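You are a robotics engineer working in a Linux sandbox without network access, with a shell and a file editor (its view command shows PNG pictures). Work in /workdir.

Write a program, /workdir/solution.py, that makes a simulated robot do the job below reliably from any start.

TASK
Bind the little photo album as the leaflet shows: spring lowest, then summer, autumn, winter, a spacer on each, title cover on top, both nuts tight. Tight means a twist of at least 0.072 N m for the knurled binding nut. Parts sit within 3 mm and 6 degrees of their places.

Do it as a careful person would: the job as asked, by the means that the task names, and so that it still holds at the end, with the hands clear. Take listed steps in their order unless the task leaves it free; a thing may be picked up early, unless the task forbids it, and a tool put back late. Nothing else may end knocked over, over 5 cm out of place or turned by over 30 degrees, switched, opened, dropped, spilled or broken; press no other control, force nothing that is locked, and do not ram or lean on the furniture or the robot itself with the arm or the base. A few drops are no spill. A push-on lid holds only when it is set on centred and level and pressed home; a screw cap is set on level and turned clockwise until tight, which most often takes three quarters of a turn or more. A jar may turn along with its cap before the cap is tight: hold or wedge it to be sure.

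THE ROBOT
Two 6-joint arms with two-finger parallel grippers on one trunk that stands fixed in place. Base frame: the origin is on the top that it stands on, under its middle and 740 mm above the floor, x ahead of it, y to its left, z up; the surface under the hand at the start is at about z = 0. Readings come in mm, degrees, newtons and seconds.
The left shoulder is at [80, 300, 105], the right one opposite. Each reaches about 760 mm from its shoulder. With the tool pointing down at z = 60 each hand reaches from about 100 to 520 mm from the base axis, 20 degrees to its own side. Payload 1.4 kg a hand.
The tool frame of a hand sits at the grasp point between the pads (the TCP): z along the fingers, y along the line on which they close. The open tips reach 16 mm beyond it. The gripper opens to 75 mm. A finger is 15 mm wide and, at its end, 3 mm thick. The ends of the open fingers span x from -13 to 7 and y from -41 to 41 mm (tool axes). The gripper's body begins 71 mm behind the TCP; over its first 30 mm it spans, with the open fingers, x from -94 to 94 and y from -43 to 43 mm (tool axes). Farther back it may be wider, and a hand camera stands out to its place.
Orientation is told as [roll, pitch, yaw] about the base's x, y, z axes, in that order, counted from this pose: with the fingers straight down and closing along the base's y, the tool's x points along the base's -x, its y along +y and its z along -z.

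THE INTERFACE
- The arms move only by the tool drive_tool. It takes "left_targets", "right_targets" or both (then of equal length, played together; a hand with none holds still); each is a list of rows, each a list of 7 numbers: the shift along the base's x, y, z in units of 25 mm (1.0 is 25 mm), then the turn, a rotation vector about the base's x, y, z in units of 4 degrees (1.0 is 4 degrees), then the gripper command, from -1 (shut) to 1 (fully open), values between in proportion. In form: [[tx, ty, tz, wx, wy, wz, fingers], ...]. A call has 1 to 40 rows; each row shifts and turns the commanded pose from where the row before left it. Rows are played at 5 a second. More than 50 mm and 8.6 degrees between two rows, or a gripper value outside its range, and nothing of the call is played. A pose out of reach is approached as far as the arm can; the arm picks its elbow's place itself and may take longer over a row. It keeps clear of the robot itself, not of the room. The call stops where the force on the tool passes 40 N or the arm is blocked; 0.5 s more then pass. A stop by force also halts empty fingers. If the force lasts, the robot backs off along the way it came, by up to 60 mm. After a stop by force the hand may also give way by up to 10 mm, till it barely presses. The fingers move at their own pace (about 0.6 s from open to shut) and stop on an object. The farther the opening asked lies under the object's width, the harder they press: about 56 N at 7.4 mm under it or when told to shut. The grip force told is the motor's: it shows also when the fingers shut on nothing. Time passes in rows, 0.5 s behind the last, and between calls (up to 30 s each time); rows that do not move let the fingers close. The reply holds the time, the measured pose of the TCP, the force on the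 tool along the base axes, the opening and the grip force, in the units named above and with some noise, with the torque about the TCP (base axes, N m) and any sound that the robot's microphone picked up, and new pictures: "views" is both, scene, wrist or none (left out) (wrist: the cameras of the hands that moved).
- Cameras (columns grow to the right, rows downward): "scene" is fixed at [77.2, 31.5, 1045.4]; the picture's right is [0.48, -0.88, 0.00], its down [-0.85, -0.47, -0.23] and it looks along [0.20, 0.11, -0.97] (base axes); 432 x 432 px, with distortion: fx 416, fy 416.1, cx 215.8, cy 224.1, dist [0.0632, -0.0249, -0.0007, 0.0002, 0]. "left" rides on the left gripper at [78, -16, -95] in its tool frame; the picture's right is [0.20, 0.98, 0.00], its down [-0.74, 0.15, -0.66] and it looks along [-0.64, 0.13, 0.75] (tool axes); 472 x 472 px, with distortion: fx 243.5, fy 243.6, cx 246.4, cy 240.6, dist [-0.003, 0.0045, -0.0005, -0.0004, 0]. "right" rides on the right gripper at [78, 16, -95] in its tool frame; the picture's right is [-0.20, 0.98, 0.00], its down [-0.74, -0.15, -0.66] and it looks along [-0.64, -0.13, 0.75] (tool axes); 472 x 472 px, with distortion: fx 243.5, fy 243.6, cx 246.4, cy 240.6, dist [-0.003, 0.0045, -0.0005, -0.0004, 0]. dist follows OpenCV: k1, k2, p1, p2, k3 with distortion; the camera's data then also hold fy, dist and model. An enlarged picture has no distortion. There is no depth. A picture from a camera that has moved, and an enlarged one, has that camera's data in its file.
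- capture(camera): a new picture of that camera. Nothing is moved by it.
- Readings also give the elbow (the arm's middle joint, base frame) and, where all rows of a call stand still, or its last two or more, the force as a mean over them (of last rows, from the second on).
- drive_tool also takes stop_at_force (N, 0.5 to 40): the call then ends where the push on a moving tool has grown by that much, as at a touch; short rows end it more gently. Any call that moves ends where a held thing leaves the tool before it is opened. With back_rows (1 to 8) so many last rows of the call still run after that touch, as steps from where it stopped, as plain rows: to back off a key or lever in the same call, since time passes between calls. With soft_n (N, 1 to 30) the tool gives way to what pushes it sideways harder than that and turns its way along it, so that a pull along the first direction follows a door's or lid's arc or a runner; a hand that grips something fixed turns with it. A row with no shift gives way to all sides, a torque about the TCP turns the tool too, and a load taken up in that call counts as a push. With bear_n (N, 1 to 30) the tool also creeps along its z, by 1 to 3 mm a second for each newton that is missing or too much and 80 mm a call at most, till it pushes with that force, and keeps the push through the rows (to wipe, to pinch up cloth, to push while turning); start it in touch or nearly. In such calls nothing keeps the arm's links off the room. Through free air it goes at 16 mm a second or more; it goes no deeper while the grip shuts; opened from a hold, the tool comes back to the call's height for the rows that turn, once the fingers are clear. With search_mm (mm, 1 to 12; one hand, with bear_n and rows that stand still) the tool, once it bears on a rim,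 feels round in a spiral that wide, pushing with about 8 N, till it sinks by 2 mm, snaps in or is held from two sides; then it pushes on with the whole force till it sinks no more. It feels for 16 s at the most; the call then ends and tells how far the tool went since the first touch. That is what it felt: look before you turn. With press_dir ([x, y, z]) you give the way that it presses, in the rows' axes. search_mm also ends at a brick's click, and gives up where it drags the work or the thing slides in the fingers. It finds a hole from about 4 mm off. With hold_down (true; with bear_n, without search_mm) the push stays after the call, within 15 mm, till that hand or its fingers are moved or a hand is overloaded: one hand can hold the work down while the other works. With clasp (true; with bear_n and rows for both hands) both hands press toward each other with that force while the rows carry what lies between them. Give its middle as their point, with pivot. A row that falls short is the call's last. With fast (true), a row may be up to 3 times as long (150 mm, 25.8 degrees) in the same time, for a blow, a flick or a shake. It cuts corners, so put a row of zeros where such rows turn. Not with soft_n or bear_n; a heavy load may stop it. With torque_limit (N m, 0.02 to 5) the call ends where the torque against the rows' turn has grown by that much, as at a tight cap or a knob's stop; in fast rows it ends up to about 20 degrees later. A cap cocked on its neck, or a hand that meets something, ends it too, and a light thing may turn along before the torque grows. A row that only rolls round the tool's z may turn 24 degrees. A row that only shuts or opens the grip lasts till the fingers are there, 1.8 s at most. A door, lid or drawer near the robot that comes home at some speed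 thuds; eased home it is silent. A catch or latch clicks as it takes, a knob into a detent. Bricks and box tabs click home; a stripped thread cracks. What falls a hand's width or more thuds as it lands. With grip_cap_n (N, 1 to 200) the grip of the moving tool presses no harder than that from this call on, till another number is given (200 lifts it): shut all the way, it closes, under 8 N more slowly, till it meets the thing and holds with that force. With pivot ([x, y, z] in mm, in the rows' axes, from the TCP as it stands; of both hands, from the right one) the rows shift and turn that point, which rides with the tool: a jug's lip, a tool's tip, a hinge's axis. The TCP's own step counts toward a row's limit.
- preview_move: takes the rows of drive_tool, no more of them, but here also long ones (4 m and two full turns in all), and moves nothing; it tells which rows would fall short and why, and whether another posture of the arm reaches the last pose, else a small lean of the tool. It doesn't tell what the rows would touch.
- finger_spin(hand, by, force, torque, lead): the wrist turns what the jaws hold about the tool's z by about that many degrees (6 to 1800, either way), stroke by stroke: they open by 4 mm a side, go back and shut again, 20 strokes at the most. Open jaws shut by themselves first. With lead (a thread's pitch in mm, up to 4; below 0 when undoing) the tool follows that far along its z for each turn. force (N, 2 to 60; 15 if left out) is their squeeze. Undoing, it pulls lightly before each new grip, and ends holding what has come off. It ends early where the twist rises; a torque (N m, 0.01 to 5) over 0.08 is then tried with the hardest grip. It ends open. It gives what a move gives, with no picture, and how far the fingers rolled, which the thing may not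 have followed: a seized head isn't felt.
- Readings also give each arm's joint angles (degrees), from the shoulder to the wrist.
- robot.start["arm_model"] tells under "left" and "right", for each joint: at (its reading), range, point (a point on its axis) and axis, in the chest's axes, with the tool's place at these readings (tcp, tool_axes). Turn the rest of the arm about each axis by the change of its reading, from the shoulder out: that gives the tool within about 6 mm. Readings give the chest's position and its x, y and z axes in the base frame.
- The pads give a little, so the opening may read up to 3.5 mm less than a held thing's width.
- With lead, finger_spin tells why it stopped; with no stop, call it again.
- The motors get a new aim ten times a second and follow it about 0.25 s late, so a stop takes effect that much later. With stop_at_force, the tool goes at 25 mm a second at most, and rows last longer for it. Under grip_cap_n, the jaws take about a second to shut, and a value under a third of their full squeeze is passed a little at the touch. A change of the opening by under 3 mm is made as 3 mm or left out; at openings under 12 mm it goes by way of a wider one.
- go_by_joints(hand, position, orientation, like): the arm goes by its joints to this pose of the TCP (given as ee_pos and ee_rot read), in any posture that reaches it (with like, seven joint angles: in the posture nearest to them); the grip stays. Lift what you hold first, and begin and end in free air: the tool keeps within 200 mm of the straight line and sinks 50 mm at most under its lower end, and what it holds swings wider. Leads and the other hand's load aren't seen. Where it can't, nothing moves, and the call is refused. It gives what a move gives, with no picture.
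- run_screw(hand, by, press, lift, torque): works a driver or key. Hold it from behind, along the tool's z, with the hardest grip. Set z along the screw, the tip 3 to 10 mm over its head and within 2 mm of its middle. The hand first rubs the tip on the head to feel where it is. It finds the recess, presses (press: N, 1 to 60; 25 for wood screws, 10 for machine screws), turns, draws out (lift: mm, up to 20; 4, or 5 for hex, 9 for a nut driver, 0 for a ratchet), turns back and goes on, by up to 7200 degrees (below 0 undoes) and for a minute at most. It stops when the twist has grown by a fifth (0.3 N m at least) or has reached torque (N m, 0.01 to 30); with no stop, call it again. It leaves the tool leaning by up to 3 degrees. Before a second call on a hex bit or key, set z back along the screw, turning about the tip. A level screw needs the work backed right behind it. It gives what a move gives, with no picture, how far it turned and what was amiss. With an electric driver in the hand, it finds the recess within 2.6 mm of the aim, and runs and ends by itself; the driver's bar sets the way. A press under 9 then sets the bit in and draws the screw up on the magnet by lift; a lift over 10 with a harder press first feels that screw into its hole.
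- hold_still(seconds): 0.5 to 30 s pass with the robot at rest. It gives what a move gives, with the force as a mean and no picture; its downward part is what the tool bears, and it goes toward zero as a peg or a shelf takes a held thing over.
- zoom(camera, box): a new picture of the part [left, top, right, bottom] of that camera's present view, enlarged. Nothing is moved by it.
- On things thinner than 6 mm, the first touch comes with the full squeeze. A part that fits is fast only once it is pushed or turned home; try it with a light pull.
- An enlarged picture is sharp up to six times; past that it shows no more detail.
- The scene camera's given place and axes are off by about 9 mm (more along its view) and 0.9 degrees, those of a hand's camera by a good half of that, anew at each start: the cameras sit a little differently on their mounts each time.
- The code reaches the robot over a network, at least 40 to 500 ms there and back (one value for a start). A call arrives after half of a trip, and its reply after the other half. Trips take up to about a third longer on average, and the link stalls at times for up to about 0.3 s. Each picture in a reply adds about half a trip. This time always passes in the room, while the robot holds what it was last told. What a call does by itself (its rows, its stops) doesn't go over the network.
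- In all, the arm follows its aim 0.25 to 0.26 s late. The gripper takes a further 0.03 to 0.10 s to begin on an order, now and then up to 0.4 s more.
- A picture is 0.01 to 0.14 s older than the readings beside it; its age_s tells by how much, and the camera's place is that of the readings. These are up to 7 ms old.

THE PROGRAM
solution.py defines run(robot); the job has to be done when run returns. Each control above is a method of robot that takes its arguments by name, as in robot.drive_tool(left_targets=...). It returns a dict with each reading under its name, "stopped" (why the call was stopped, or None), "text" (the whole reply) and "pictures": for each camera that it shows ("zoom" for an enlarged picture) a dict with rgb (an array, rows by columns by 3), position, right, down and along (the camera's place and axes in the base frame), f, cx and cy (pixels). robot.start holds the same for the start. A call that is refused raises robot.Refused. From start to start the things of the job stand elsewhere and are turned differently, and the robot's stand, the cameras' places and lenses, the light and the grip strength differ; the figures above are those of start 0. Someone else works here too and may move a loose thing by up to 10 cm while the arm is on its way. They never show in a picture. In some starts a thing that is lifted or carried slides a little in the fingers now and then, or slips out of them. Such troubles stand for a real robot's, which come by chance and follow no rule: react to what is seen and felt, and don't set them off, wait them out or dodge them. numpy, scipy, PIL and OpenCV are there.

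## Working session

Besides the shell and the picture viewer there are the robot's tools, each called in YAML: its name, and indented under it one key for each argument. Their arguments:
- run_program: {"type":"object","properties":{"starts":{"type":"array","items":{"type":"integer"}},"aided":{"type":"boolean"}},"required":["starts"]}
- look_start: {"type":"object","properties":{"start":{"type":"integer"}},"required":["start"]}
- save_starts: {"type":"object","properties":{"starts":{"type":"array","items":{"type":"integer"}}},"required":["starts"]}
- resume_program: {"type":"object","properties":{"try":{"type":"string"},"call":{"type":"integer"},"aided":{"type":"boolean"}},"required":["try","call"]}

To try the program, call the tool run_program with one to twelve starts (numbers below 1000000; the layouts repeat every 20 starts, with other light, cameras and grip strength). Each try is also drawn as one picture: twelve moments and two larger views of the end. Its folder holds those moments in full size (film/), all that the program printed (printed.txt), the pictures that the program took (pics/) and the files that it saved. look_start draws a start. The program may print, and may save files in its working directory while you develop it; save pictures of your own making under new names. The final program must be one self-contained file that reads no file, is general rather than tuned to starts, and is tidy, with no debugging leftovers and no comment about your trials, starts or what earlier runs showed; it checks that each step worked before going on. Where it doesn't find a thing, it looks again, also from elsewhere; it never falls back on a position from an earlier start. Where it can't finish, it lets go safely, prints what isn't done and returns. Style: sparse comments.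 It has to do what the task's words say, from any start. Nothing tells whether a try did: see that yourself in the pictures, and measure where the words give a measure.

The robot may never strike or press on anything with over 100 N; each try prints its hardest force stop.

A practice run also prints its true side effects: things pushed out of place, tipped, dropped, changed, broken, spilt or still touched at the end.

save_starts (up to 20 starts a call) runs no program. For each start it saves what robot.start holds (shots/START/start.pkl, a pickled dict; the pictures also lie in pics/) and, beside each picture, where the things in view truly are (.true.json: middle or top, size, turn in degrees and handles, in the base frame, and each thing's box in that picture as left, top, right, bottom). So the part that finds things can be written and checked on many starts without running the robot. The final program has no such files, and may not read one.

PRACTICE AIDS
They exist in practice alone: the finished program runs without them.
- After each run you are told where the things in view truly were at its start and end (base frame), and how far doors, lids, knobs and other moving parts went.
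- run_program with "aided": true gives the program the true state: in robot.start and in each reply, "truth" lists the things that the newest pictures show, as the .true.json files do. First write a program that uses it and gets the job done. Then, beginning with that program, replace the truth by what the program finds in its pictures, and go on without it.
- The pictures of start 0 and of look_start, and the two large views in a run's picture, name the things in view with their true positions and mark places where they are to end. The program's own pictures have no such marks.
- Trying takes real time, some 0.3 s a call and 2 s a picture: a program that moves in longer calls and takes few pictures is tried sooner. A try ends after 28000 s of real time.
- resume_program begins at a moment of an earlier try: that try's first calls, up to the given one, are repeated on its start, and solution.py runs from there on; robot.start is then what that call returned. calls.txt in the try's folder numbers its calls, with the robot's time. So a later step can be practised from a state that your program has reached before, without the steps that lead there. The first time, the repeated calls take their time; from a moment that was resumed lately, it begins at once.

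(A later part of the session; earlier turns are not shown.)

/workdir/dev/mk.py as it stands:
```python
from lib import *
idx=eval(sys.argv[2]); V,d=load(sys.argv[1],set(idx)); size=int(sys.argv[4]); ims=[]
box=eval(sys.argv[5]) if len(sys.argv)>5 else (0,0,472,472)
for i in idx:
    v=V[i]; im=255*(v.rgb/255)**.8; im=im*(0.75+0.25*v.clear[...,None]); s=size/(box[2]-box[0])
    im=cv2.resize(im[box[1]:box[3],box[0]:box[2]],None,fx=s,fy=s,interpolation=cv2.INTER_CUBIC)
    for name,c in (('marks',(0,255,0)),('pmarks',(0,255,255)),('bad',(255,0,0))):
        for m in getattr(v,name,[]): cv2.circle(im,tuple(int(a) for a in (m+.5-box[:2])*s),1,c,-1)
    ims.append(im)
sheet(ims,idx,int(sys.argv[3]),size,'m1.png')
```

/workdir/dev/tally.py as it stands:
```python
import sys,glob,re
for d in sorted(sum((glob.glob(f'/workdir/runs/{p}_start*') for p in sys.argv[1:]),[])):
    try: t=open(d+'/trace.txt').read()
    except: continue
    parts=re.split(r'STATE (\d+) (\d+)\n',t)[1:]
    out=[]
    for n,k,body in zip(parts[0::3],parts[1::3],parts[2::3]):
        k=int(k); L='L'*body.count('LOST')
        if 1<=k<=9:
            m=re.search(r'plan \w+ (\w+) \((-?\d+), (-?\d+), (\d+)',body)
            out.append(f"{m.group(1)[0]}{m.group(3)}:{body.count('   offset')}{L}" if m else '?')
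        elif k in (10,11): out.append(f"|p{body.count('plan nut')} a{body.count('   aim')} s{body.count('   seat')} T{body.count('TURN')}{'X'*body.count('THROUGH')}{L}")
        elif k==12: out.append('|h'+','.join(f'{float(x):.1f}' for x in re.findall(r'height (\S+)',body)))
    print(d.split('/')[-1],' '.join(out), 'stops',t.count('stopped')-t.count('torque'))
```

run_program:
  starts: [100,101,103,105,106,108,114,115,116,117,118,119]

```text
start 100: the program ran to its end; ended at 1571 s after 740 calls; force stops 0; side effects: none; picture: runs/047_start100/film.png
truly, at the start (base frame, mm): green album page middle [319.0, -167.0, 20.0], turned -92.0 degrees; spacer strip middle [417.0, 200.0, 19.0], turned -90.0 degrees; yellow album page middle [459.0, 411.0, 20.0], turned -83.0 degrees; spacer strip middle [417.0, 142.0, 19.0], turned -90.0 degrees; orange album page middle [406.0, -171.0, 20.0], turned -92.0 degrees; spacer strip middle [417.0, 84.0, 19.0], turned -90.0 degrees; blue album page middle [373.0, 401.0, 20.0], turned -83.0 degrees; spacer strip middle [417.0, 26.0, 19.0], turned -90.0 degrees; title cover middle [287.0, 391.0, 19.0], turned -83.0 degrees; knurled binding nut middle [232.0, -114.0, 15.0], turned 55.0 degrees; knurled binding nut middle [218.0, -219.0, 15.0], turned 35.0 degrees; blue craft board middle [319.0, -167.0, 9.0], turned -92.0 degrees; blue craft board middle [373.0, 401.0, 9.0], turned -83.0 degrees; blue craft board middle [342.0, 113.0, 9.0], turned -90.0 degrees; back cover middle [302.0, 113.0, 26.0], turned -90.0 degrees; leaflet middle [606.0, 106.0, 133.0], turned -90.0 degrees
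truly, at the end (base frame, mm): green album page middle [302.0, 114.0, 14.0], turned -90.0 degrees; spacer strip middle [302.0, 177.0, 15.0], turned -90.0 degrees; spacer strip middle [302.0, 177.0, 20.0], turned -90.0 degrees; orange album page middle [302.0, 114.0, 24.0], turned -90.0 degrees; spacer strip middle [302.0, 177.0, 25.0], turned -90.0 degrees; blue album page middle [302.0, 114.0, 29.0], turned -90.0 degrees; title cover middle [302.0, 115.0, 33.0], turned -90.0 degrees; knurled binding nut middle [321.0, 177.0, 41.0], turned 83.0 degrees; knurled binding nut middle [283.0, 177.0, 41.0], turned -166.0 degrees; blue craft board middle [319.0, -167.0, 9.0], turned -92.0 degrees; blue craft board middle [373.0, 401.0, 9.0], turned -83.0 degrees; back cover middle [303.0, 114.0, 26.0], turned -90.0 degrees; blue craft board middle [343.0, 114.0, 9.0], turned -90.0 degrees
The album is bound and both nuts are tight.

start 101: the program ran to its end; ended at 1641 s after 858 calls; force stops 0; side effects: none; picture: runs/047_start101/film.png
truly, at the start (base frame, mm): green album page middle [349.0, -378.0, 20.0], turned -96.0 degrees; spacer strip middle [417.0, -12.0, 19.0], turned -90.0 degrees; yellow album page middle [450.0, 178.0, 20.0], turned -85.0 degrees; spacer strip middle [417.0, -70.0, 19.0], turned -90.0 degrees; orange album page middle [435.0, -387.0, 20.0], turned -96.0 degrees; spacer strip middle [417.0, -128.0, 19.0], turned -90.0 degrees; blue album page middle [363.0, 170.0, 20.0], turned -85.0 degrees; spacer strip middle [417.0, -186.0, 19.0], turned -90.0 degrees; title cover middle [277.0, 161.0, 19.0], turned -85.0 degrees; knurled binding nut middle [232.0, -435.0, 15.0], turned -84.0 degrees; blue craft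 board middle [349.0, -378.0, 9.0], turned -96.0 degrees; blue craft board middle [363.0, 170.0, 9.0], turned -85.0 degrees; blue craft board middle [342.0, -99.0, 9.0], turned -90.0 degrees; back cover middle [302.0, -99.0, 26.0], turned -90.0 degrees; leaflet middle [607.0, -99.0, 133.0], turned -90.0 degrees
truly, at the end (base frame, mm): orange album page middle [300.0, -99.0, 24.0], turned -91.0 degrees; blue album page middle [302.0, -98.0, 29.0], turned -90.0 degrees; title cover middle [302.0, -98.0, 33.0], turned -90.0 degrees; knurled binding nut middle [321.0, -36.0, 41.0], turned 65.0 degrees; knurled binding nut middle [252.0, -328.0, 15.0], turned -92.0 degrees; blue craft board middle [349.0, -378.0, 9.0], turned -96.0 degrees; blue craft board middle [363.0, 170.0, 9.0], turned -85.0 degrees
Not done: nut 2, last check - no nut could be taken

start 103: the program ran to its end; ended at 1685 s after 898 calls; force stops 0; side effects: none; picture: runs/047_start103/film.png
truly, at the start (base frame, mm): green album page middle [342.0, -415.0, 20.0], turned -90.0 degrees; spacer strip middle [417.0, -83.0, 19.0], turned -90.0 degrees; yellow album page middle [447.0, 130.0, 20.0], turned -80.0 degrees; spacer strip middle [417.0, -141.0, 19.0], turned -90.0 degrees; orange album page middle [429.0, -415.0, 20.0], turned -90.0 degrees; spacer strip middle [417.0, -199.0, 19.0], turned -90.0 degrees; blue album page middle [361.0, 115.0, 20.0], turned -80.0 degrees; spacer strip middle [417.0, -257.0, 19.0], turned -90.0 degrees; title cover middle [275.0, 100.0, 19.0], turned -80.0 degrees; knurled binding nut middle [279.0, -500.0, 15.0], turned 120.0 degrees; knurled binding nut middle [207.0, -506.0, 6.0], turned 92.0 degrees; blue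 craft board middle [361.0, 115.0, 9.0], turned -80.0 degrees; blue craft board middle [342.0, -415.0, 9.0], turned -90.0 degrees; blue craft board middle [342.0, -170.0, 9.0], turned -90.0 degrees; back cover middle [302.0, -170.0, 26.0], turned -90.0 degrees; leaflet middle [607.0, -170.0, 133.0], turned -90.0 degrees
truly, at the end (base frame, mm): green album page middle [303.0, -169.0, 14.0], turned -89.0 degrees; spacer strip middle [302.0, -106.0, 15.0], turned -89.0 degrees; yellow album page middle [303.0, -169.0, 19.0], turned -89.0 degrees; spacer strip middle [302.0, -106.0, 20.0], turned -89.0 degrees; orange album page middle [302.0, -169.0, 24.0], turned -90.0 degrees; spacer strip middle [302.0, -106.0, 25.0], turned -89.0 degrees; blue album page middle [302.0, -169.0, 29.0], turned -89.0 degrees; spacer strip middle [301.0, -106.0, 30.0], turned -89.0 degrees; title cover middle [302.0, -169.0, 33.0], turned -89.0 degrees; knurled binding nut middle [321.0, -106.0, 41.0], turned -86.0 degrees; knurled binding nut middle [283.0, -106.0, 41.0], turned 47.0 degrees; blue craft board middle [342.0, -415.0, 9.0], turned -90.0 degrees; blue craft board middle [361.0, 115.0, 9.0], turned -80.0 degrees; back cover middle [302.0, -169.0, 26.0], turned -90.0 degrees; blue craft board middle [342.0, -169.0, 9.0], turned -90.0 degrees
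The album is bound and both nuts are tight.

start 105: the program ran to its end; ended at 2358 s after 1122 calls; force stops 0; side effects: none; picture: runs/047_start105/film.png
truly, at the start (base frame, mm): green album page middle [342.0, -344.0, 20.0], turned -90.0 degrees; spacer strip middle [417.0, -12.0, 19.0], turned -90.0 degrees; yellow album page middle [450.0, 185.0, 20.0], turned -93.0 degrees; spacer strip middle [417.0, -70.0, 19.0], turned -90.0 degrees; orange album page middle [429.0, -344.0, 20.0], turned -90.0 degrees; spacer strip middle [417.0, -128.0, 19.0], turned -90.0 degrees; blue album page middle [363.0, 190.0, 20.0], turned -93.0 degrees; spacer strip middle [417.0, -186.0, 19.0], turned -90.0 degrees; title cover middle [277.0, 195.0, 19.0], turned -93.0 degrees; knurled binding nut middle [209.0, -393.0, 6.0], turned 87.0 degrees; blue craft board middle [363.0, 190.0, 9.0], turned -93.0 degrees; blue craft board middle [342.0, -344.0, 9.0], turned -90.0 degrees; blue craft board middle [342.0, -99.0, 9.0], turned -90.0 degrees; back cover middle [302.0, -99.0, 26.0], turned -90.0 degrees; leaflet middle [607.0, -99.0, 133.0], turned -90.0 degrees
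truly, at the end (base frame, mm): green album page middle [302.0, -99.0, 14.0], turned -90.0 degrees; yellow album page middle [302.0, -99.0, 19.0], turned -90.0 degrees; orange album page middle [302.0, -99.0, 24.0], turned -90.0 degrees; blue album page middle [302.0, -99.0, 29.0], turned -90.0 degrees; title cover middle [302.0, -99.0, 33.0], turned -90.0 degrees; knurled binding nut middle [321.0, -36.0, 41.0], turned -75.0 degrees; knurled binding nut middle [184.0, -314.0, 7.0], turned -77.0 degrees; blue craft board middle [342.0, -344.0, 9.0], turned -90.0 degrees; blue craft board middle [363.0, 190.0, 9.0], turned -93.0 degrees; back cover middle [302.0, -99.0, 26.0], turned -90.0 degrees; blue craft board middle [342.0, -99.0, 9.0], turned -90.0 degrees
Not done: nut 2, last check - no nut could be taken

start 106: the program ran to its end; ended at 1331 s after 756 calls; force stops 0; side effects: none; picture: runs/047_start106/film.png
truly, at the start (base frame, mm): green album page middle [343.0, -64.0, 20.0], turned -90.0 degrees; spacer strip middle [417.0, 271.0, 19.0], turned -90.0 degrees; yellow album page middle [402.0, 444.0, 20.0], turned -89.0 degrees; spacer strip middle [417.0, 213.0, 19.0], turned -90.0 degrees; orange album page middle [430.0, -63.0, 20.0], turned -90.0 degrees; spacer strip middle [417.0, 155.0, 19.0], turned -90.0 degrees; blue album page middle [315.0, 443.0, 20.0], turned -89.0 degrees; spacer strip middle [417.0, 97.0, 19.0], turned -90.0 degrees; title cover middle [228.0, 442.0, 19.0], turned -89.0 degrees; knurled binding nut middle [248.0, -4.0, 15.0], turned -80.0 degrees; knurled binding nut middle [258.0, -99.0, 15.0], turned -90.0 degrees; blue craft board middle [342.0, 184.0, 9.0], turned -90.0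 degrees; back cover middle [302.0, 184.0, 26.0], turned -90.0 degrees; blue craft board middle [315.0, 443.0, 9.0], turned -89.0 degrees; blue craft board middle [343.0, -64.0, 9.0], turned -90.0 degrees; leaflet middle [607.0, 184.0, 133.0], turned -90.0 degrees
truly, at the end (base frame, mm): green album page middle [302.0, 184.0, 14.0], turned -89.0 degrees; yellow album page middle [302.0, 184.0, 19.0], turned -89.0 degrees; orange album page middle [302.0, 184.0, 24.0], turned -90.0 degrees; title cover middle [302.0, 185.0, 33.0], turned -90.0 degrees; knurled binding nut middle [321.0, 248.0, 41.0], turned 50.0 degrees; knurled binding nut middle [283.0, 247.0, 41.0], turned 132.0 degrees; blue craft board middle [315.0, 443.0, 9.0], turned -89.0 degrees; blue craft board middle [343.0, -64.0, 9.0], turned -90.0 degrees; back cover middle [302.0, 184.0, 26.0], turned -90.0 degrees; blue craft board middle [342.0, 184.0, 9.0], turned -90.0 degrees
The album is bound and both nuts are tight.

start 108: the program ran to its end; ended at 1459 s after 710 calls; force stops 0; side effects: none; picture: runs/047_start108/film.png
truly, at the start (base frame, mm): green album page middle [337.0, -60.0, 20.0], turned -91.0 degrees; spacer strip middle [417.0, 271.0, 19.0], turned -90.0 degrees; yellow album page middle [408.0, 463.0, 20.0], turned -90.0 degrees; spacer strip middle [417.0, 213.0, 19.0], turned -90.0 degrees; orange album page middle [424.0, -61.0, 20.0], turned -91.0 degrees; spacer strip middle [417.0, 155.0, 19.0], turned -90.0 degrees; blue album page middle [321.0, 464.0, 20.0], turned -90.0 degrees; spacer strip middle [417.0, 97.0, 19.0], turned -90.0 degrees; title cover middle [234.0, 464.0, 19.0], turned -90.0 degrees; knurled binding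 nut middle [277.0, -144.0, 15.0], turned -23.0 degrees; knurled binding nut middle [208.0, 12.0, 6.0], turned 87.0 degrees; blue craft board middle [337.0, -60.0, 9.0], turned -91.0 degrees; blue craft board middle [321.0, 464.0, 9.0], turned -90.0 degrees; blue craft board middle [342.0, 184.0, 9.0], turned -90.0 degrees; back cover middle [302.0, 184.0, 26.0], turned -90.0 degrees
truly, at the end (base frame, mm): green album page middle [303.0, 184.0, 14.0], turned -89.0 degrees; yellow album page middle [303.0, 184.0, 19.0], turned -89.0 degrees; orange album page middle [303.0, 184.0, 24.0], turned -89.0 degrees; blue album page middle [302.0, 184.0, 29.0], turned -89.0 degrees; title cover middle [302.0, 185.0, 33.0], turned -89.0 degrees; knurled binding nut middle [283.0, 247.0, 41.0], turned 169.0 degrees; knurled binding nut middle [321.0, 247.0, 41.0], turned 52.0 degrees; blue craft board middle [321.0, 464.0, 9.0], turned -90.0 degrees; blue craft board middle [337.0, -60.0, 9.0], turned -91.0 degrees; back cover middle [302.0, 184.0, 26.0], turned -90.0 degrees; blue craft board middle [342.0, 184.0, 9.0], turned -90.0 degrees
The album is bound and both nuts are tight.

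start 114: the program ran to its end; ended at 1367 s after 763 calls; force stops 0; side effects: none; picture: runs/047_start114/film.png
truly, at the start (base frame, mm): green album page middle [342.0, -415.0, 20.0], turned -90.0 degrees; spacer strip middle [417.0, -83.0, 19.0], turned -90.0 degrees; yellow album page middle [381.0, 133.0, 20.0], turned -72.0 degrees; spacer strip middle [417.0, -141.0, 19.0], turned -90.0 degrees; orange album page middle [429.0, -415.0, 20.0], turned -90.0 degrees; spacer strip middle [417.0, -199.0, 19.0], turned -90.0 degrees; blue album page middle [299.0, 106.0, 20.0], turned -72.0 degrees; spacer strip middle [417.0, -257.0, 19.0], turned -90.0 degrees; title cover middle [216.0, 78.0, 19.0], turned -72.0 degrees; knurled binding nut middle [466.0, -508.0, 6.0], turned -36.0 degrees; knurled binding nut middle [309.0, -512.0, 7.0], turned -2.0 degrees; blue craft board middle [299.0, 106.0, 9.0], turned -72.0 degrees; blue craft board middle [342.0, -415.0, 9.0], turned -90.0 degrees; blue craft board middle [342.0, -170.0, 9.0], turned -90.0 degrees; back cover middle [302.0, -170.0, 26.0], turned -90.0 degrees; leaflet middle [607.0, -170.0, 133.0], turned -90.0 degrees
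truly, at the end (base frame, mm): green album page middle [303.0, -170.0, 14.0], turned -89.0 degrees; spacer strip middle [302.0, -107.0, 15.0], turned -89.0 degrees; yellow album page middle [302.0, -169.0, 19.0], turned -89.0 degrees; spacer strip middle [302.0, -107.0, 20.0], turned -89.0 degrees; orange album page middle [302.0, -169.0, 24.0], turned -90.0 degrees; spacer strip middle [302.0, -107.0, 25.0], turned -90.0 degrees; blue album page middle [302.0, -169.0, 29.0], turned -90.0 degrees; spacer strip middle [301.0, -106.0, 30.0], turned -89.0 degrees; title cover middle [302.0, -169.0, 33.0], turned -90.0 degrees; knurled binding nut middle [283.0, -106.0, 41.0], turned 136.0 degrees; knurled binding nut middle [321.0, -106.0, 41.0], turned -43.0 degrees; blue craft board middle [299.0, 106.0, 9.0], turned -72.0 degrees; blue craft board middle [342.0, -415.0, 9.0], turned -90.0 degrees; back cover middle [302.0, -169.0, 26.0], turned -90.0 degrees; blue craft board middle [342.0, -169.0, 9.0], turned -90.0 degrees
The album is bound and both nuts are tight.

start 115: the program ran to its end; ended at 1299 s after 715 calls; force stops 0; side effects: none; picture: runs/047_start115/film.png
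truly, at the start (base frame, mm): green album page middle [306.0, -406.0, 20.0], turned -95.0 degrees; spacer strip middle [417.0, -83.0, 19.0], turned -90.0 degrees; yellow album page middle [403.0, 79.0, 20.0], turned -90.0 degrees; spacer strip middle [417.0, -141.0, 19.0], turned -90.0 degrees; orange album page middle [392.0, -413.0, 20.0], turned -95.0 degrees; spacer strip middle [417.0, -199.0, 19.0], turned -90.0 degrees; blue album page middle [316.0, 79.0, 20.0], turned -90.0 degrees; spacer strip middle [417.0, -257.0, 19.0], turned -90.0 degrees; title cover middle [229.0, 79.0, 19.0], turned -90.0 degrees; knurled binding nut middle [211.0, -347.0, 15.0], turned -116.0 degrees; knurled binding nut middle [258.0, -501.0, 6.0], turned -61.0 degrees; blue craft board middle [342.0, -170.0, 9.0], turned -90.0 degrees; blue craft board middle [306.0, -406.0, 9.0], turned -95.0 degrees; back cover middle [302.0, -170.0, 26.0], turned -90.0 degrees; blue craft board middle [316.0, 79.0, 9.0], turned -90.0 degrees; leaflet middle [607.0, -170.0, 133.0], turned -90.0 degrees
truly, at the end (base frame, mm): green album page middle [303.0, -169.0, 14.0], turned -89.0 degrees; spacer strip middle [303.0, -106.0, 15.0], turned -90.0 degrees; yellow album page middle [303.0, -169.0, 19.0], turned -90.0 degrees; spacer strip middle [303.0, -106.0, 20.0], turned -90.0 degrees; orange album page middle [302.0, -169.0, 24.0], turned -90.0 degrees; spacer strip middle [303.0, -106.0, 25.0], turned -90.0 degrees; blue album page middle [302.0, -169.0, 29.0], turned -90.0 degrees; spacer strip middle [302.0, -106.0, 30.0], turned -90.0 degrees; title cover middle [302.0, -169.0, 33.0], turned -90.0 degrees; knurled binding nut middle [284.0, -106.0, 41.0], turned 26.0 degrees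; knurled binding nut middle [322.0, -106.0, 41.0], turned 140.0 degrees; blue craft board middle [306.0, -406.0, 9.0], turned -95.0 degrees; blue craft board middle [316.0, 79.0, 9.0], turned -90.0 degrees; back cover middle [303.0, -169.0, 26.0], turned -90.0 degrees; blue craft board middle [342.0, -169.0, 9.0], turned -90.0 degrees
The album is bound and both nuts are tight.

start 116: the program ran to its end; ended at 1472 s after 760 calls; force stops 0; side effects: none; picture: runs/047_start116/film.png
truly, at the start (base frame, mm): green album page middle [342.0, -415.0, 20.0], turned -90.0 degrees; spacer strip middle [417.0, -83.0, 19.0], turned -90.0 degrees; yellow album page middle [403.0, 99.0, 20.0], turned -97.0 degrees; spacer strip middle [417.0, -141.0, 19.0], turned -90.0 degrees; orange album page middle [429.0, -415.0, 20.0], turned -90.0 degrees; spacer strip middle [417.0, -199.0, 19.0], turned -90.0 degrees; blue album page middle [317.0, 109.0, 20.0], turned -97.0 degrees; spacer strip middle [417.0, -257.0, 19.0], turned -90.0 degrees; title cover middle [231.0, 119.0, 19.0], turned -97.0 degrees; knurled binding nut middle [282.0, -509.0, 6.0], turned 2.0 degrees; knurled binding nut middle [233.0, -385.0, 15.0], turned -165.0 degrees; blue craft board middle [317.0, 109.0, 9.0], turned -97.0 degrees; blue craft board middle [342.0, -415.0, 9.0], turned -90.0 degrees; blue craft board middle [342.0, -170.0, 9.0], turned -90.0 degrees; back cover middle [302.0, -170.0, 26.0], turned -90.0 degrees; leaflet middle [607.0, -170.0, 133.0], turned -90.0 degrees
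truly, at the end (base frame, mm): green album page middle [304.0, -169.0, 14.0], turned -88.0 degrees; spacer strip middle [302.0, -106.0, 15.0], turned -88.0 degrees; yellow album page middle [304.0, -169.0, 19.0], turned -88.0 degrees; spacer strip middle [302.0, -106.0, 20.0], turned -89.0 degrees; orange album page middle [303.0, -169.0, 24.0], turned -89.0 degrees; spacer strip middle [302.0, -106.0, 25.0], turned -89.0 degrees; blue album page middle [303.0, -169.0, 29.0], turned -89.0 degrees; spacer strip middle [302.0, -105.0, 30.0], turned -89.0 degrees; title cover middle [303.0, -168.0, 33.0], turned -89.0 degrees; knurled binding nut middle [321.0, -106.0, 41.0], turned -42.0 degrees; knurled binding nut middle [283.0, -106.0, 41.0], turned -27.0 degrees; blue craft board middle [342.0, -415.0, 9.0], turned -90.0 degrees; blue craft board middle [317.0, 109.0, 9.0], turned -97.0 degrees; back cover middle [302.0, -169.0, 26.0], turned -90.0 degrees; blue craft board middle [342.0, -169.0, 9.0], turned -90.0 degrees
The album is bound and both nuts are tight.

start 117: the program ran to its end; ended at 1897 s after 853 calls; force stops 0; side effects: none; picture: runs/047_start117/film.png
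truly, at the start (base frame, mm): green album page middle [342.0, -415.0, 20.0], turned -90.0 degrees; spacer strip middle [417.0, -83.0, 19.0], turned -90.0 degrees; yellow album page middle [433.0, 120.0, 20.0], turned -90.0 degrees; spacer strip middle [417.0, -141.0, 19.0], turned -90.0 degrees; orange album page middle [429.0, -415.0, 20.0], turned -90.0 degrees; spacer strip middle [417.0, -199.0, 19.0], turned -90.0 degrees; blue album page middle [346.0, 120.0, 20.0], turned -90.0 degrees; spacer strip middle [417.0, -257.0, 19.0], turned -90.0 degrees; title cover middle [259.0, 121.0, 19.0], turned -90.0 degrees; knurled binding nut middle [235.0, -454.0, 15.0], turned 95.0 degrees; knurled binding nut middle [283.0, -498.0, 15.0], turned 0.0 degrees; blue craft board middle [346.0, 120.0, 9.0], turned -90.0 degrees; blue craft board middle [342.0, -415.0, 9.0], turned -90.0 degrees; blue craft board middle [342.0, -170.0, 9.0], turned -90.0 degrees; back cover middle [302.0, -170.0, 26.0], turned -90.0 degrees; leaflet middle [604.0, -162.0, 133.0], turned -89.0 degrees
truly, at the end (base frame, mm): green album page middle [302.0, -168.0, 14.0], turned -91.0 degrees; spacer strip middle [303.0, -105.0, 15.0], turned -91.0 degrees; yellow album page middle [302.0, -168.0, 19.0], turned -91.0 degrees; spacer strip middle [302.0, -105.0, 20.0], turned -91.0 degrees; orange album page middle [301.0, -168.0, 24.0], turned -91.0 degrees; spacer strip middle [302.0, -105.0, 25.0], turned -91.0 degrees; blue album page middle [301.0, -168.0, 29.0], turned -91.0 degrees; spacer strip middle [302.0, -105.0, 30.0], turned -91.0 degrees; title cover middle [302.0, -168.0, 33.0], turned -90.0 degrees; knurled binding nut middle [284.0, -105.0, 41.0], turned -105.0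 degrees; knurled binding nut middle [322.0, -106.0, 41.0], turned 141.0 degrees; blue craft board middle [346.0, 120.0, 9.0], turned -90.0 degrees; blue craft board middle [342.0, -415.0, 9.0], turned -90.0 degrees; back cover middle [302.0, -168.0, 26.0], turned -90.0 degrees; blue craft board middle [342.0, -169.0, 9.0], turned -90.0 degrees
The album is bound and both nuts are tight.

start 118: the program ran to its end; ended at 1373 s after 766 calls; force stops 0; side effects: none; picture: runs/047_start118/film.png
truly, at the start (base frame, mm): green album page middle [332.0, -351.0, 20.0], turned -91.0 degrees; spacer strip middle [417.0, -12.0, 19.0], turned -90.0 degrees; yellow album page middle [428.0, 203.0, 20.0], turned -74.0 degrees; spacer strip middle [417.0, -70.0, 19.0], turned -90.0 degrees; orange album page middle [419.0, -352.0, 20.0], turned -91.0 degrees; spacer strip middle [417.0, -128.0, 19.0], turned -90.0 degrees; blue album page middle [345.0, 179.0, 20.0], turned -74.0 degrees; spacer strip middle [417.0, -186.0, 19.0], turned -90.0 degrees; title cover middle [261.0, 155.0, 19.0], turned -74.0 degrees; knurled binding nut middle [214.0, -293.0, 15.0], turned -175.0 degrees; blue craft board middle [345.0, 179.0, 9.0], turned -74.0 degrees; blue craft board middle [332.0, -351.0, 9.0], turned -91.0 degrees; blue craft board middle [342.0, -99.0, 9.0], turned -90.0 degrees; back cover middle [302.0, -99.0, 26.0], turned -90.0 degrees; leaflet middle [607.0, -99.0, 133.0], turned -90.0 degrees
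truly, at the end (base frame, mm): green album page middle [302.0, -98.0, 14.0], turned -90.0 degrees; yellow album page middle [301.0, -98.0, 19.0], turned -90.0 degrees; spacer strip middle [302.0, -35.0, 20.0], turned -90.0 degrees; orange album page middle [302.0, -98.0, 24.0], turned -90.0 degrees; spacer strip middle [302.0, -36.0, 25.0], turned -90.0 degrees; blue album page middle [303.0, -98.0, 29.0], turned -89.0 degrees; spacer strip middle [301.0, -35.0, 30.0], turned -89.0 degrees; title cover middle [301.0, -98.0, 33.0], turned -90.0 degrees; knurled binding nut middle [321.0, -35.0, 41.0], turned -18.0 degrees; knurled binding nut middle [283.0, -35.0, 41.0], turned 78.0 degrees; blue craft board middle [332.0, -351.0, 9.0], turned -91.0 degrees; blue craft board middle [345.0, 179.0, 9.0], turned -74.0 degrees; back cover middle [302.0, -98.0, 26.0], turned -90.0 degrees; blue craft board middle [342.0, -98.0, 9.0], turned -90.0 degrees
The album is bound and both nuts are tight.

start 119: the program ran to its end; ended at 1388 s after 743 calls; force stops 0; side effects: none; picture: runs/047_start119/film.png
truly, at the start (base frame, mm): green album page middle [337.0, -67.0, 20.0], turned -85.0 degrees; spacer strip middle [417.0, 271.0, 19.0], turned -90.0 degrees; yellow album page middle [446.0, 472.0, 20.0], turned -84.0 degrees; spacer strip middle [417.0, 213.0, 19.0], turned -90.0 degrees; orange album page middle [423.0, -60.0, 20.0], turned -85.0 degrees; spacer strip middle [417.0, 155.0, 19.0], turned -90.0 degrees; blue album page middle [359.0, 462.0, 20.0], turned -84.0 degrees; spacer strip middle [417.0, 97.0, 19.0], turned -90.0 degrees; title cover middle [273.0, 452.0, 19.0], turned -84.0 degrees; knurled binding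 nut middle [268.0, -149.0, 15.0], turned -90.0 degrees; knurled binding nut middle [211.0, 1.0, 15.0], turned -21.0 degrees; blue craft board middle [342.0, 184.0, 9.0], turned -90.0 degrees; back cover middle [302.0, 184.0, 26.0], turned -90.0 degrees; blue craft board middle [337.0, -67.0, 9.0], turned -85.0 degrees; blue craft board middle [359.0, 462.0, 9.0], turned -84.0 degrees; leaflet middle [607.0, 184.0, 133.0], turned -90.0 degrees
truly, at the end (base frame, mm): green album page middle [302.0, 185.0, 14.0], turned -89.0 degrees; yellow album page middle [303.0, 185.0, 19.0], turned -89.0 degrees; orange album page middle [302.0, 184.0, 24.0], turned -90.0 degrees; blue album page middle [302.0, 185.0, 29.0], turned -90.0 degrees; title cover middle [302.0, 185.0, 33.0], turned -89.0 degrees; knurled binding nut middle [283.0, 247.0, 41.0], turned 88.0 degrees; knurled binding nut middle [321.0, 247.0, 41.0], turned 153.0 degrees; blue craft board middle [359.0, 462.0, 9.0], turned -84.0 degrees; blue craft board middle [337.0, -67.0, 9.0], turned -85.0 degrees; back cover middle [302.0, 184.0, 26.0], turned -90.0 degrees; blue craft board middle [342.0, 184.0, 9.0], turned -90.0 degrees
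The album is bound and both nuts are tight.
```

```bash
cd /workdir; cd dev && python3 tally.py 047; cd ..; for s in 101 105; do echo "== $s"; awk '/STATE [0-9]+ 11/,0' runs/047_start$s/trace.txt | grep "STATE\|inspect\|top \|plan nut\|LOST\|THROUGH\|seat \|stopped\|nuts \|UNREACH\|BLOCK" | cut -c1-165 | head -48; done
```

```text
047_start100 l22:4 l0:3 l-8:3 l0:3 r30:3 l15:3 l0:3 l22:3 l0:3 |p1 a5 s2 T12 |p2 a4 s2 T12 |h0.3 stops 4
047_start101 r8:3 r22:3 l15:3 r15:3 r0:3 r15:4 l15:3 r8:3 l15:3 |p1 a5 s2 T12L |p0 a0 s0 T0LLLLLLLLLLLLLLLL stops 2
047_start103 r0:3 r22:3 l15:3 r15:3 r0:3 r15:3 l15:4 r0:3 l15:3 |p1 a5 s2 T13 |p6 a7 s3 T13X |h0.3 stops 4
047_start105 r0:3 l15:3 l8:3 r15:3 r0:3 r8:3 l8:3 r0:3 l8:3 |p3 a4 s2 T12 |p15 a0 s0 T0LLLLLLLLLLLLLLLL stops 2
047_start106 l8:3 l0:3 l8:3 l0:3 l22:3 l0:3 l0:3 l15:3 l0:3 |p1 a6 s2 T13L |p2 a5 s2 T13 |h0.1 stops 4
047_start108 l8:3 l0:3 l8:3 l0:3 l22:3 l0:3 l0:3 l8:3 l0:3 |p2 a4 s2 T12 |p2 a4 s2 T13 |h0.3 stops 4
047_start114 r0:3 r15:3 l15:3 r8:3 r0:3 r8:3 l15:3 r0:3 l15:3 |p3 a4 s2 T13 |p2 a4 s2 T13 |h-0.0 stops 4
047_start115 r0:3 r15:3 l22:3 r15:3 r0:3 r15:3 l22:3 r0:3 r15:4 |p1 a5 s2 T13 |p1 a4 s2 T12 |h-0.1 stops 4
047_start116 r0:3 r8:3 l22:3 r0:3 r0:3 r0:3 l22:3 r0:3 l22:3L |p3 a4 s2 T13 |p1 a4 s2 T12 |h0.3 stops 4
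047_start117 r0:3 r8:4 l15:3 r8:6 r0:3 r0:3 l15:3 r0:3 l15:3 |p1 a5 s2 T13 |p1 a4 s2 T13LLLLL |h0.0 stops 4
047_start118 r0:3 r15:3 l15:3 r8:3 r0:3 r8:3 l15:4 r0:3 l15:3 |p1 a10 s3 T12 |p1 a7 s2 T12 |h0.4 stops 4
047_start119 l8:3 l0:3 l-15:3 l0:3 l22:3 l0:3 l8:3 l-8:3 l0:3 |p2 a5 s2 T12L |p2 a4 s2 T13 |h0.2 stops 4
== 101
STATE 567 11
   nuts 188 []
   nuts 189 []
   nuts 190 []
   nuts 191 []
   nuts 192 [array([ -47., -293.,   12.])]
LOST nut [ 252.29 -308.12   12.  ]
   nuts 195 []
   nuts 196 []
   nuts 197 []
   nuts 198 []
   nuts 199 []
   nuts 200 []
   nuts 201 []
   nuts 202 []
   nuts 203 []
   nuts 204 []
   nuts 205 []
   nuts 206 []
   nuts 207 []
   nuts 208 []
   nuts 209 [array([ -51., -292.,   12.])]
LOST nut [ 248.48 -306.38   12.  ]
   nuts 212 [array([ -46., -297.,   12.])]
LOST nut [ 253.34 -311.42   12.  ]
   nuts 215 []
   nuts 216 []
   nuts 217 []
   nuts 218 [array([ -48., -298.,   12.])]
LOST nut [ 251.83 -312.78   12.  ]
   nuts 221 []
   nuts 222 []
   nuts 223 []
   nuts 224 []
   nuts 225 [array([ -46., -299.,   12.])]
LOST nut [ 253.24 -313.9    12.  ]
   nuts 228 []
   nuts 229 []
   nuts 230 []
   nuts 231 [array([ -50., -289.,   12.])]
LOST nut [ 249.12 -303.74   12.  ]
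   nuts 234 []
   nuts 235 []
   nuts 236 []
   nuts 237 []
   nuts 238 []
   nuts 239 []
   nuts 240 []
== 105
STATE 618 11
   nuts 197 []
   nuts 198 []
   nuts 199 [array([ -98., -362.,   12.])]
inspect 200 [(49, 52), (0, 0), (13, 18)] [ -93.7  -359.34    6.98] 0.89 [np.float64(0.0), (0.91, 175), (0.89, 175), (0.55, 86)]
   top -1.0 0.0 1.0 [-1.    0.09  0.01]
plan nut right 68 68 -5 0 [ 1.    0.   -0.01 -3.    0.   -2.48] False 1
LOST nut [ 180.95 -418.98    6.98]
   nuts 202 [array([-125., -281.,   12.])]
inspect 203 [(45, 52), (0, 0), (0, 0)] [-125.43 -280.99    8.5 ] 0.87 [np.float64(0.0), (0.9, 5), (0.89, 6), (0.88, 6)]
   top 0.2 0.0 0.0 [-1.   -0.1   0.01]
plan nut right 65 65 -84 15 [ 0.   -1.   -0.01  0.    0.   -2.5 ] False 1
LOST nut [ 152.04 -335.17   28.86]
   nuts 208 [array([-126., -274.,   12.])]
inspect 209 [(46, 52), (0, 0), (0, 0)] [-123.5  -282.01    8.5 ] 0.89 [np.float64(0.0), (0.9, 6), (0.9, 5), (0.9, 5)]
   top -3.0 0.0 0.0 [-1.   -0.08  0.01]
plan nut right 90 90 -85 15 [ 0.   -1.   -0.01  0.   -0.   -2.5 ] False 1
LOST nut [ 153.83 -335.94   27.97]
   nuts 214 []
   nuts 215 []
   nuts 216 [array([-124., -281.,   12.])]
inspect 217 [(44, 52), (0, 0), (0, 0)] [-125.39 -281.58    8.5 ] 0.85 [np.float64(0.0), (0.87, 6), (0.86, 6), (0.85, 6)]
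   top -3.0 0.0 0.0 [-1.   -0.1   0.01]
plan nut right 115 115 -84 15 [ 0.   -1.   -0.01  0.   -0.   -2.5 ] False 1
LOST nut [ 152.02 -334.61   29.03]
   nuts 222 []
   nuts 223 []
   nuts 224 [array([-123., -284.,   12.]), array([-124., -277.,   12.])]
inspect 225 [(48, 52), (0, 0), (0, 0)] [-125.31 -281.55    8.5 ] 0.93 [np.float64(0.0), (0.94, 7), (0.93, 7), (0.93, 7)]
   top -3.0 0.0 0.0 [-0.99 -0.11  0.01]
plan nut right 140 140 -84 15 [ 0.   -1.   -0.01  0.    0.   -2.5 ] False 1
LOST nut [ 152.63 -336.26   29.77]
   nuts 230 [array([-125., -275.,   12.])]
inspect 231 [(46, 52), (0, 0), (0, 0)] [-123.17 -281.86    8.5 ] 0.88 [np.float64(0.0), (0.91, 6), (0.9, 5), (0.9, 5)]
   top -3.0 0.0 0.0 [-1.   -0.08  0.  ]
plan nut right 165 165 -85 15 [ 0.  -1.  -0.   0.   0.  -2.5] False 1
LOST nut [ 151.81 -335.68   28.95]
   nuts 236 []
   nuts 237 []
   nuts 238 [array([-123., -285.,   12.]), array([-124., -278.,   12.])]
inspect 239 [(50, 52), (0, 0), (0, 0)] [-124.42 -282.35    8.5 ] 0.96 [np.float64(0.0), (0.96, 6), (0.96, 6), (0.94, 6)]
   top -3.0 0.0 0.0 [-0.99 -0.1   0.01]
plan nut right 190 190 -84 15 [ 0.   -1.   -0.01  0.    0.   -2.5 ] False 1
LOST nut [ 153.28 -335.44   28.95]
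   nuts 244 []
   nuts 245 []
   nuts 246 [array([-123., -282.,   12.])]
inspect 247 [(48, 52), (0, 0), (0, 0)] [-124.99 -282.46    8.5 ] 0.92 [np.float64(0.0), (0.92, 6), (0.91, 6), (0.91, 6)]
```

```bash
cd /workdir && echo 117; awk '/STATE [0-9]+ 11/,0' runs/047_start117/trace.txt | grep "inspect\|LOST\|nuts " | cut -c1-150 | head -30;  awk '/inspect 203/,/nuts 208/' runs/047_start105/trace.txt | cut -c1-150; cd dev; python3 mk.py ../runs/047_start101/log.pkl "[188,192,193,194,195,196]" 3 520
```

```text
117
   nuts 191 []
   nuts 192 [array([-65.,  73.,  12.]), array([-0., 73., 12.])]
LOST nut [300.37 -44.44  12.  ]
   nuts 195 []
   nuts 196 []
   nuts 197 []
   nuts 198 []
   nuts 199 [array([-9., 72., 12.]), array([13., 72., 12.]), array([138.,  72.,  12.])]
LOST nut [291.68 -44.81  12.  ]
   nuts 202 []
   nuts 203 []
   nuts 204 []
   nuts 205 []
   nuts 206 []
   nuts 207 [array([-64.,  72.,  12.]), array([17., 72., 12.]), array([137.,  72.,  12.])]
LOST nut [317.33 -45.5   12.  ]
   nuts 210 []
   nuts 211 []
   nuts 212 []
   nuts 213 []
   nuts 214 []
   nuts 215 []
   nuts 216 []
   nuts 217 [array([129.,  70.,  12.])]
LOST nut [429.84 -49.01  12.  ]
   nuts 220 []
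   nuts 221 []
   nuts 222 []
   nuts 223 [array([-48.,  74.,  12.])]
LOST nut [252.08 -42.42  12.  ]
inspect 203 [(45, 52), (0, 0), (0, 0)] [-125.43 -280.99    8.5 ] 0.87 [np.float64(0.0), (0.9, 5), (0.89, 6), (0.88, 6)]
   top 0.2 0.0 0.0 [-1.   -0.1   0.01]
plan nut right 65 65 -84 15 [ 0.   -1.   -0.01  0.    0.   -2.5 ] False 1
   nut 204 [(48, 52), (0, 0), (0, 0)] [ 0.15  2.16 -1.42] 0.91
      settle [ 0.88 -6.46 17.68] [ 0.01 -0.08 -0.17]
      settle [-0.34 -0.83  2.87] [0.1  0.03 0.05]
      settle [ 0.39 -0.68  0.97] [ 0.01 -0.07  0.03]
   nut 205 [(49, 52), (0, 0), (0, 0)] [0.35 0.37 1.07] 89.7 0.95
   grip error [ -1.04  -0.06 -14.17] [-0.06  0.   -0.05]
      settle [ 0.39 -4.66 13.42] [ 0.01 -0.07  0.03]
      settle [ 0.04 -0.7   2.5 ] [-0.09 -0.07  0.13]
      settle [-0.18 -0.7   0.1 ] [-0.1   0.02  0.15]
   nut 206 [(48, 52), (0, 0), (0, 0)] [-0.05  0.34  0.43] 89.8 0.93
   grip error [-1.07 -0.23  0.06] [ 0.07 -0.1  -0.14]
   width 11.9 24.6
   in hand 207 None [-0.   -1.   -0.   -0.35 -0.15 -3.12] 0.0
   in hand 207 None [-0.   -1.   -0.   -0.35 -0.15 -3.12] 0.0
LOST nut [ 152.04 -335.17   28.86]
      settle [ 0.33 -0.84 11.27] [-0.26 -0.32 -0.18]
      settle [-0.58 -0.07  2.2 ] [ 0.01 -0.1  -0.03]
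      settle [ 0.1  -0.62  0.89] [-0.09 -0.11 -0.03]
   nuts 208 [array([-126., -274.,   12.])]
```

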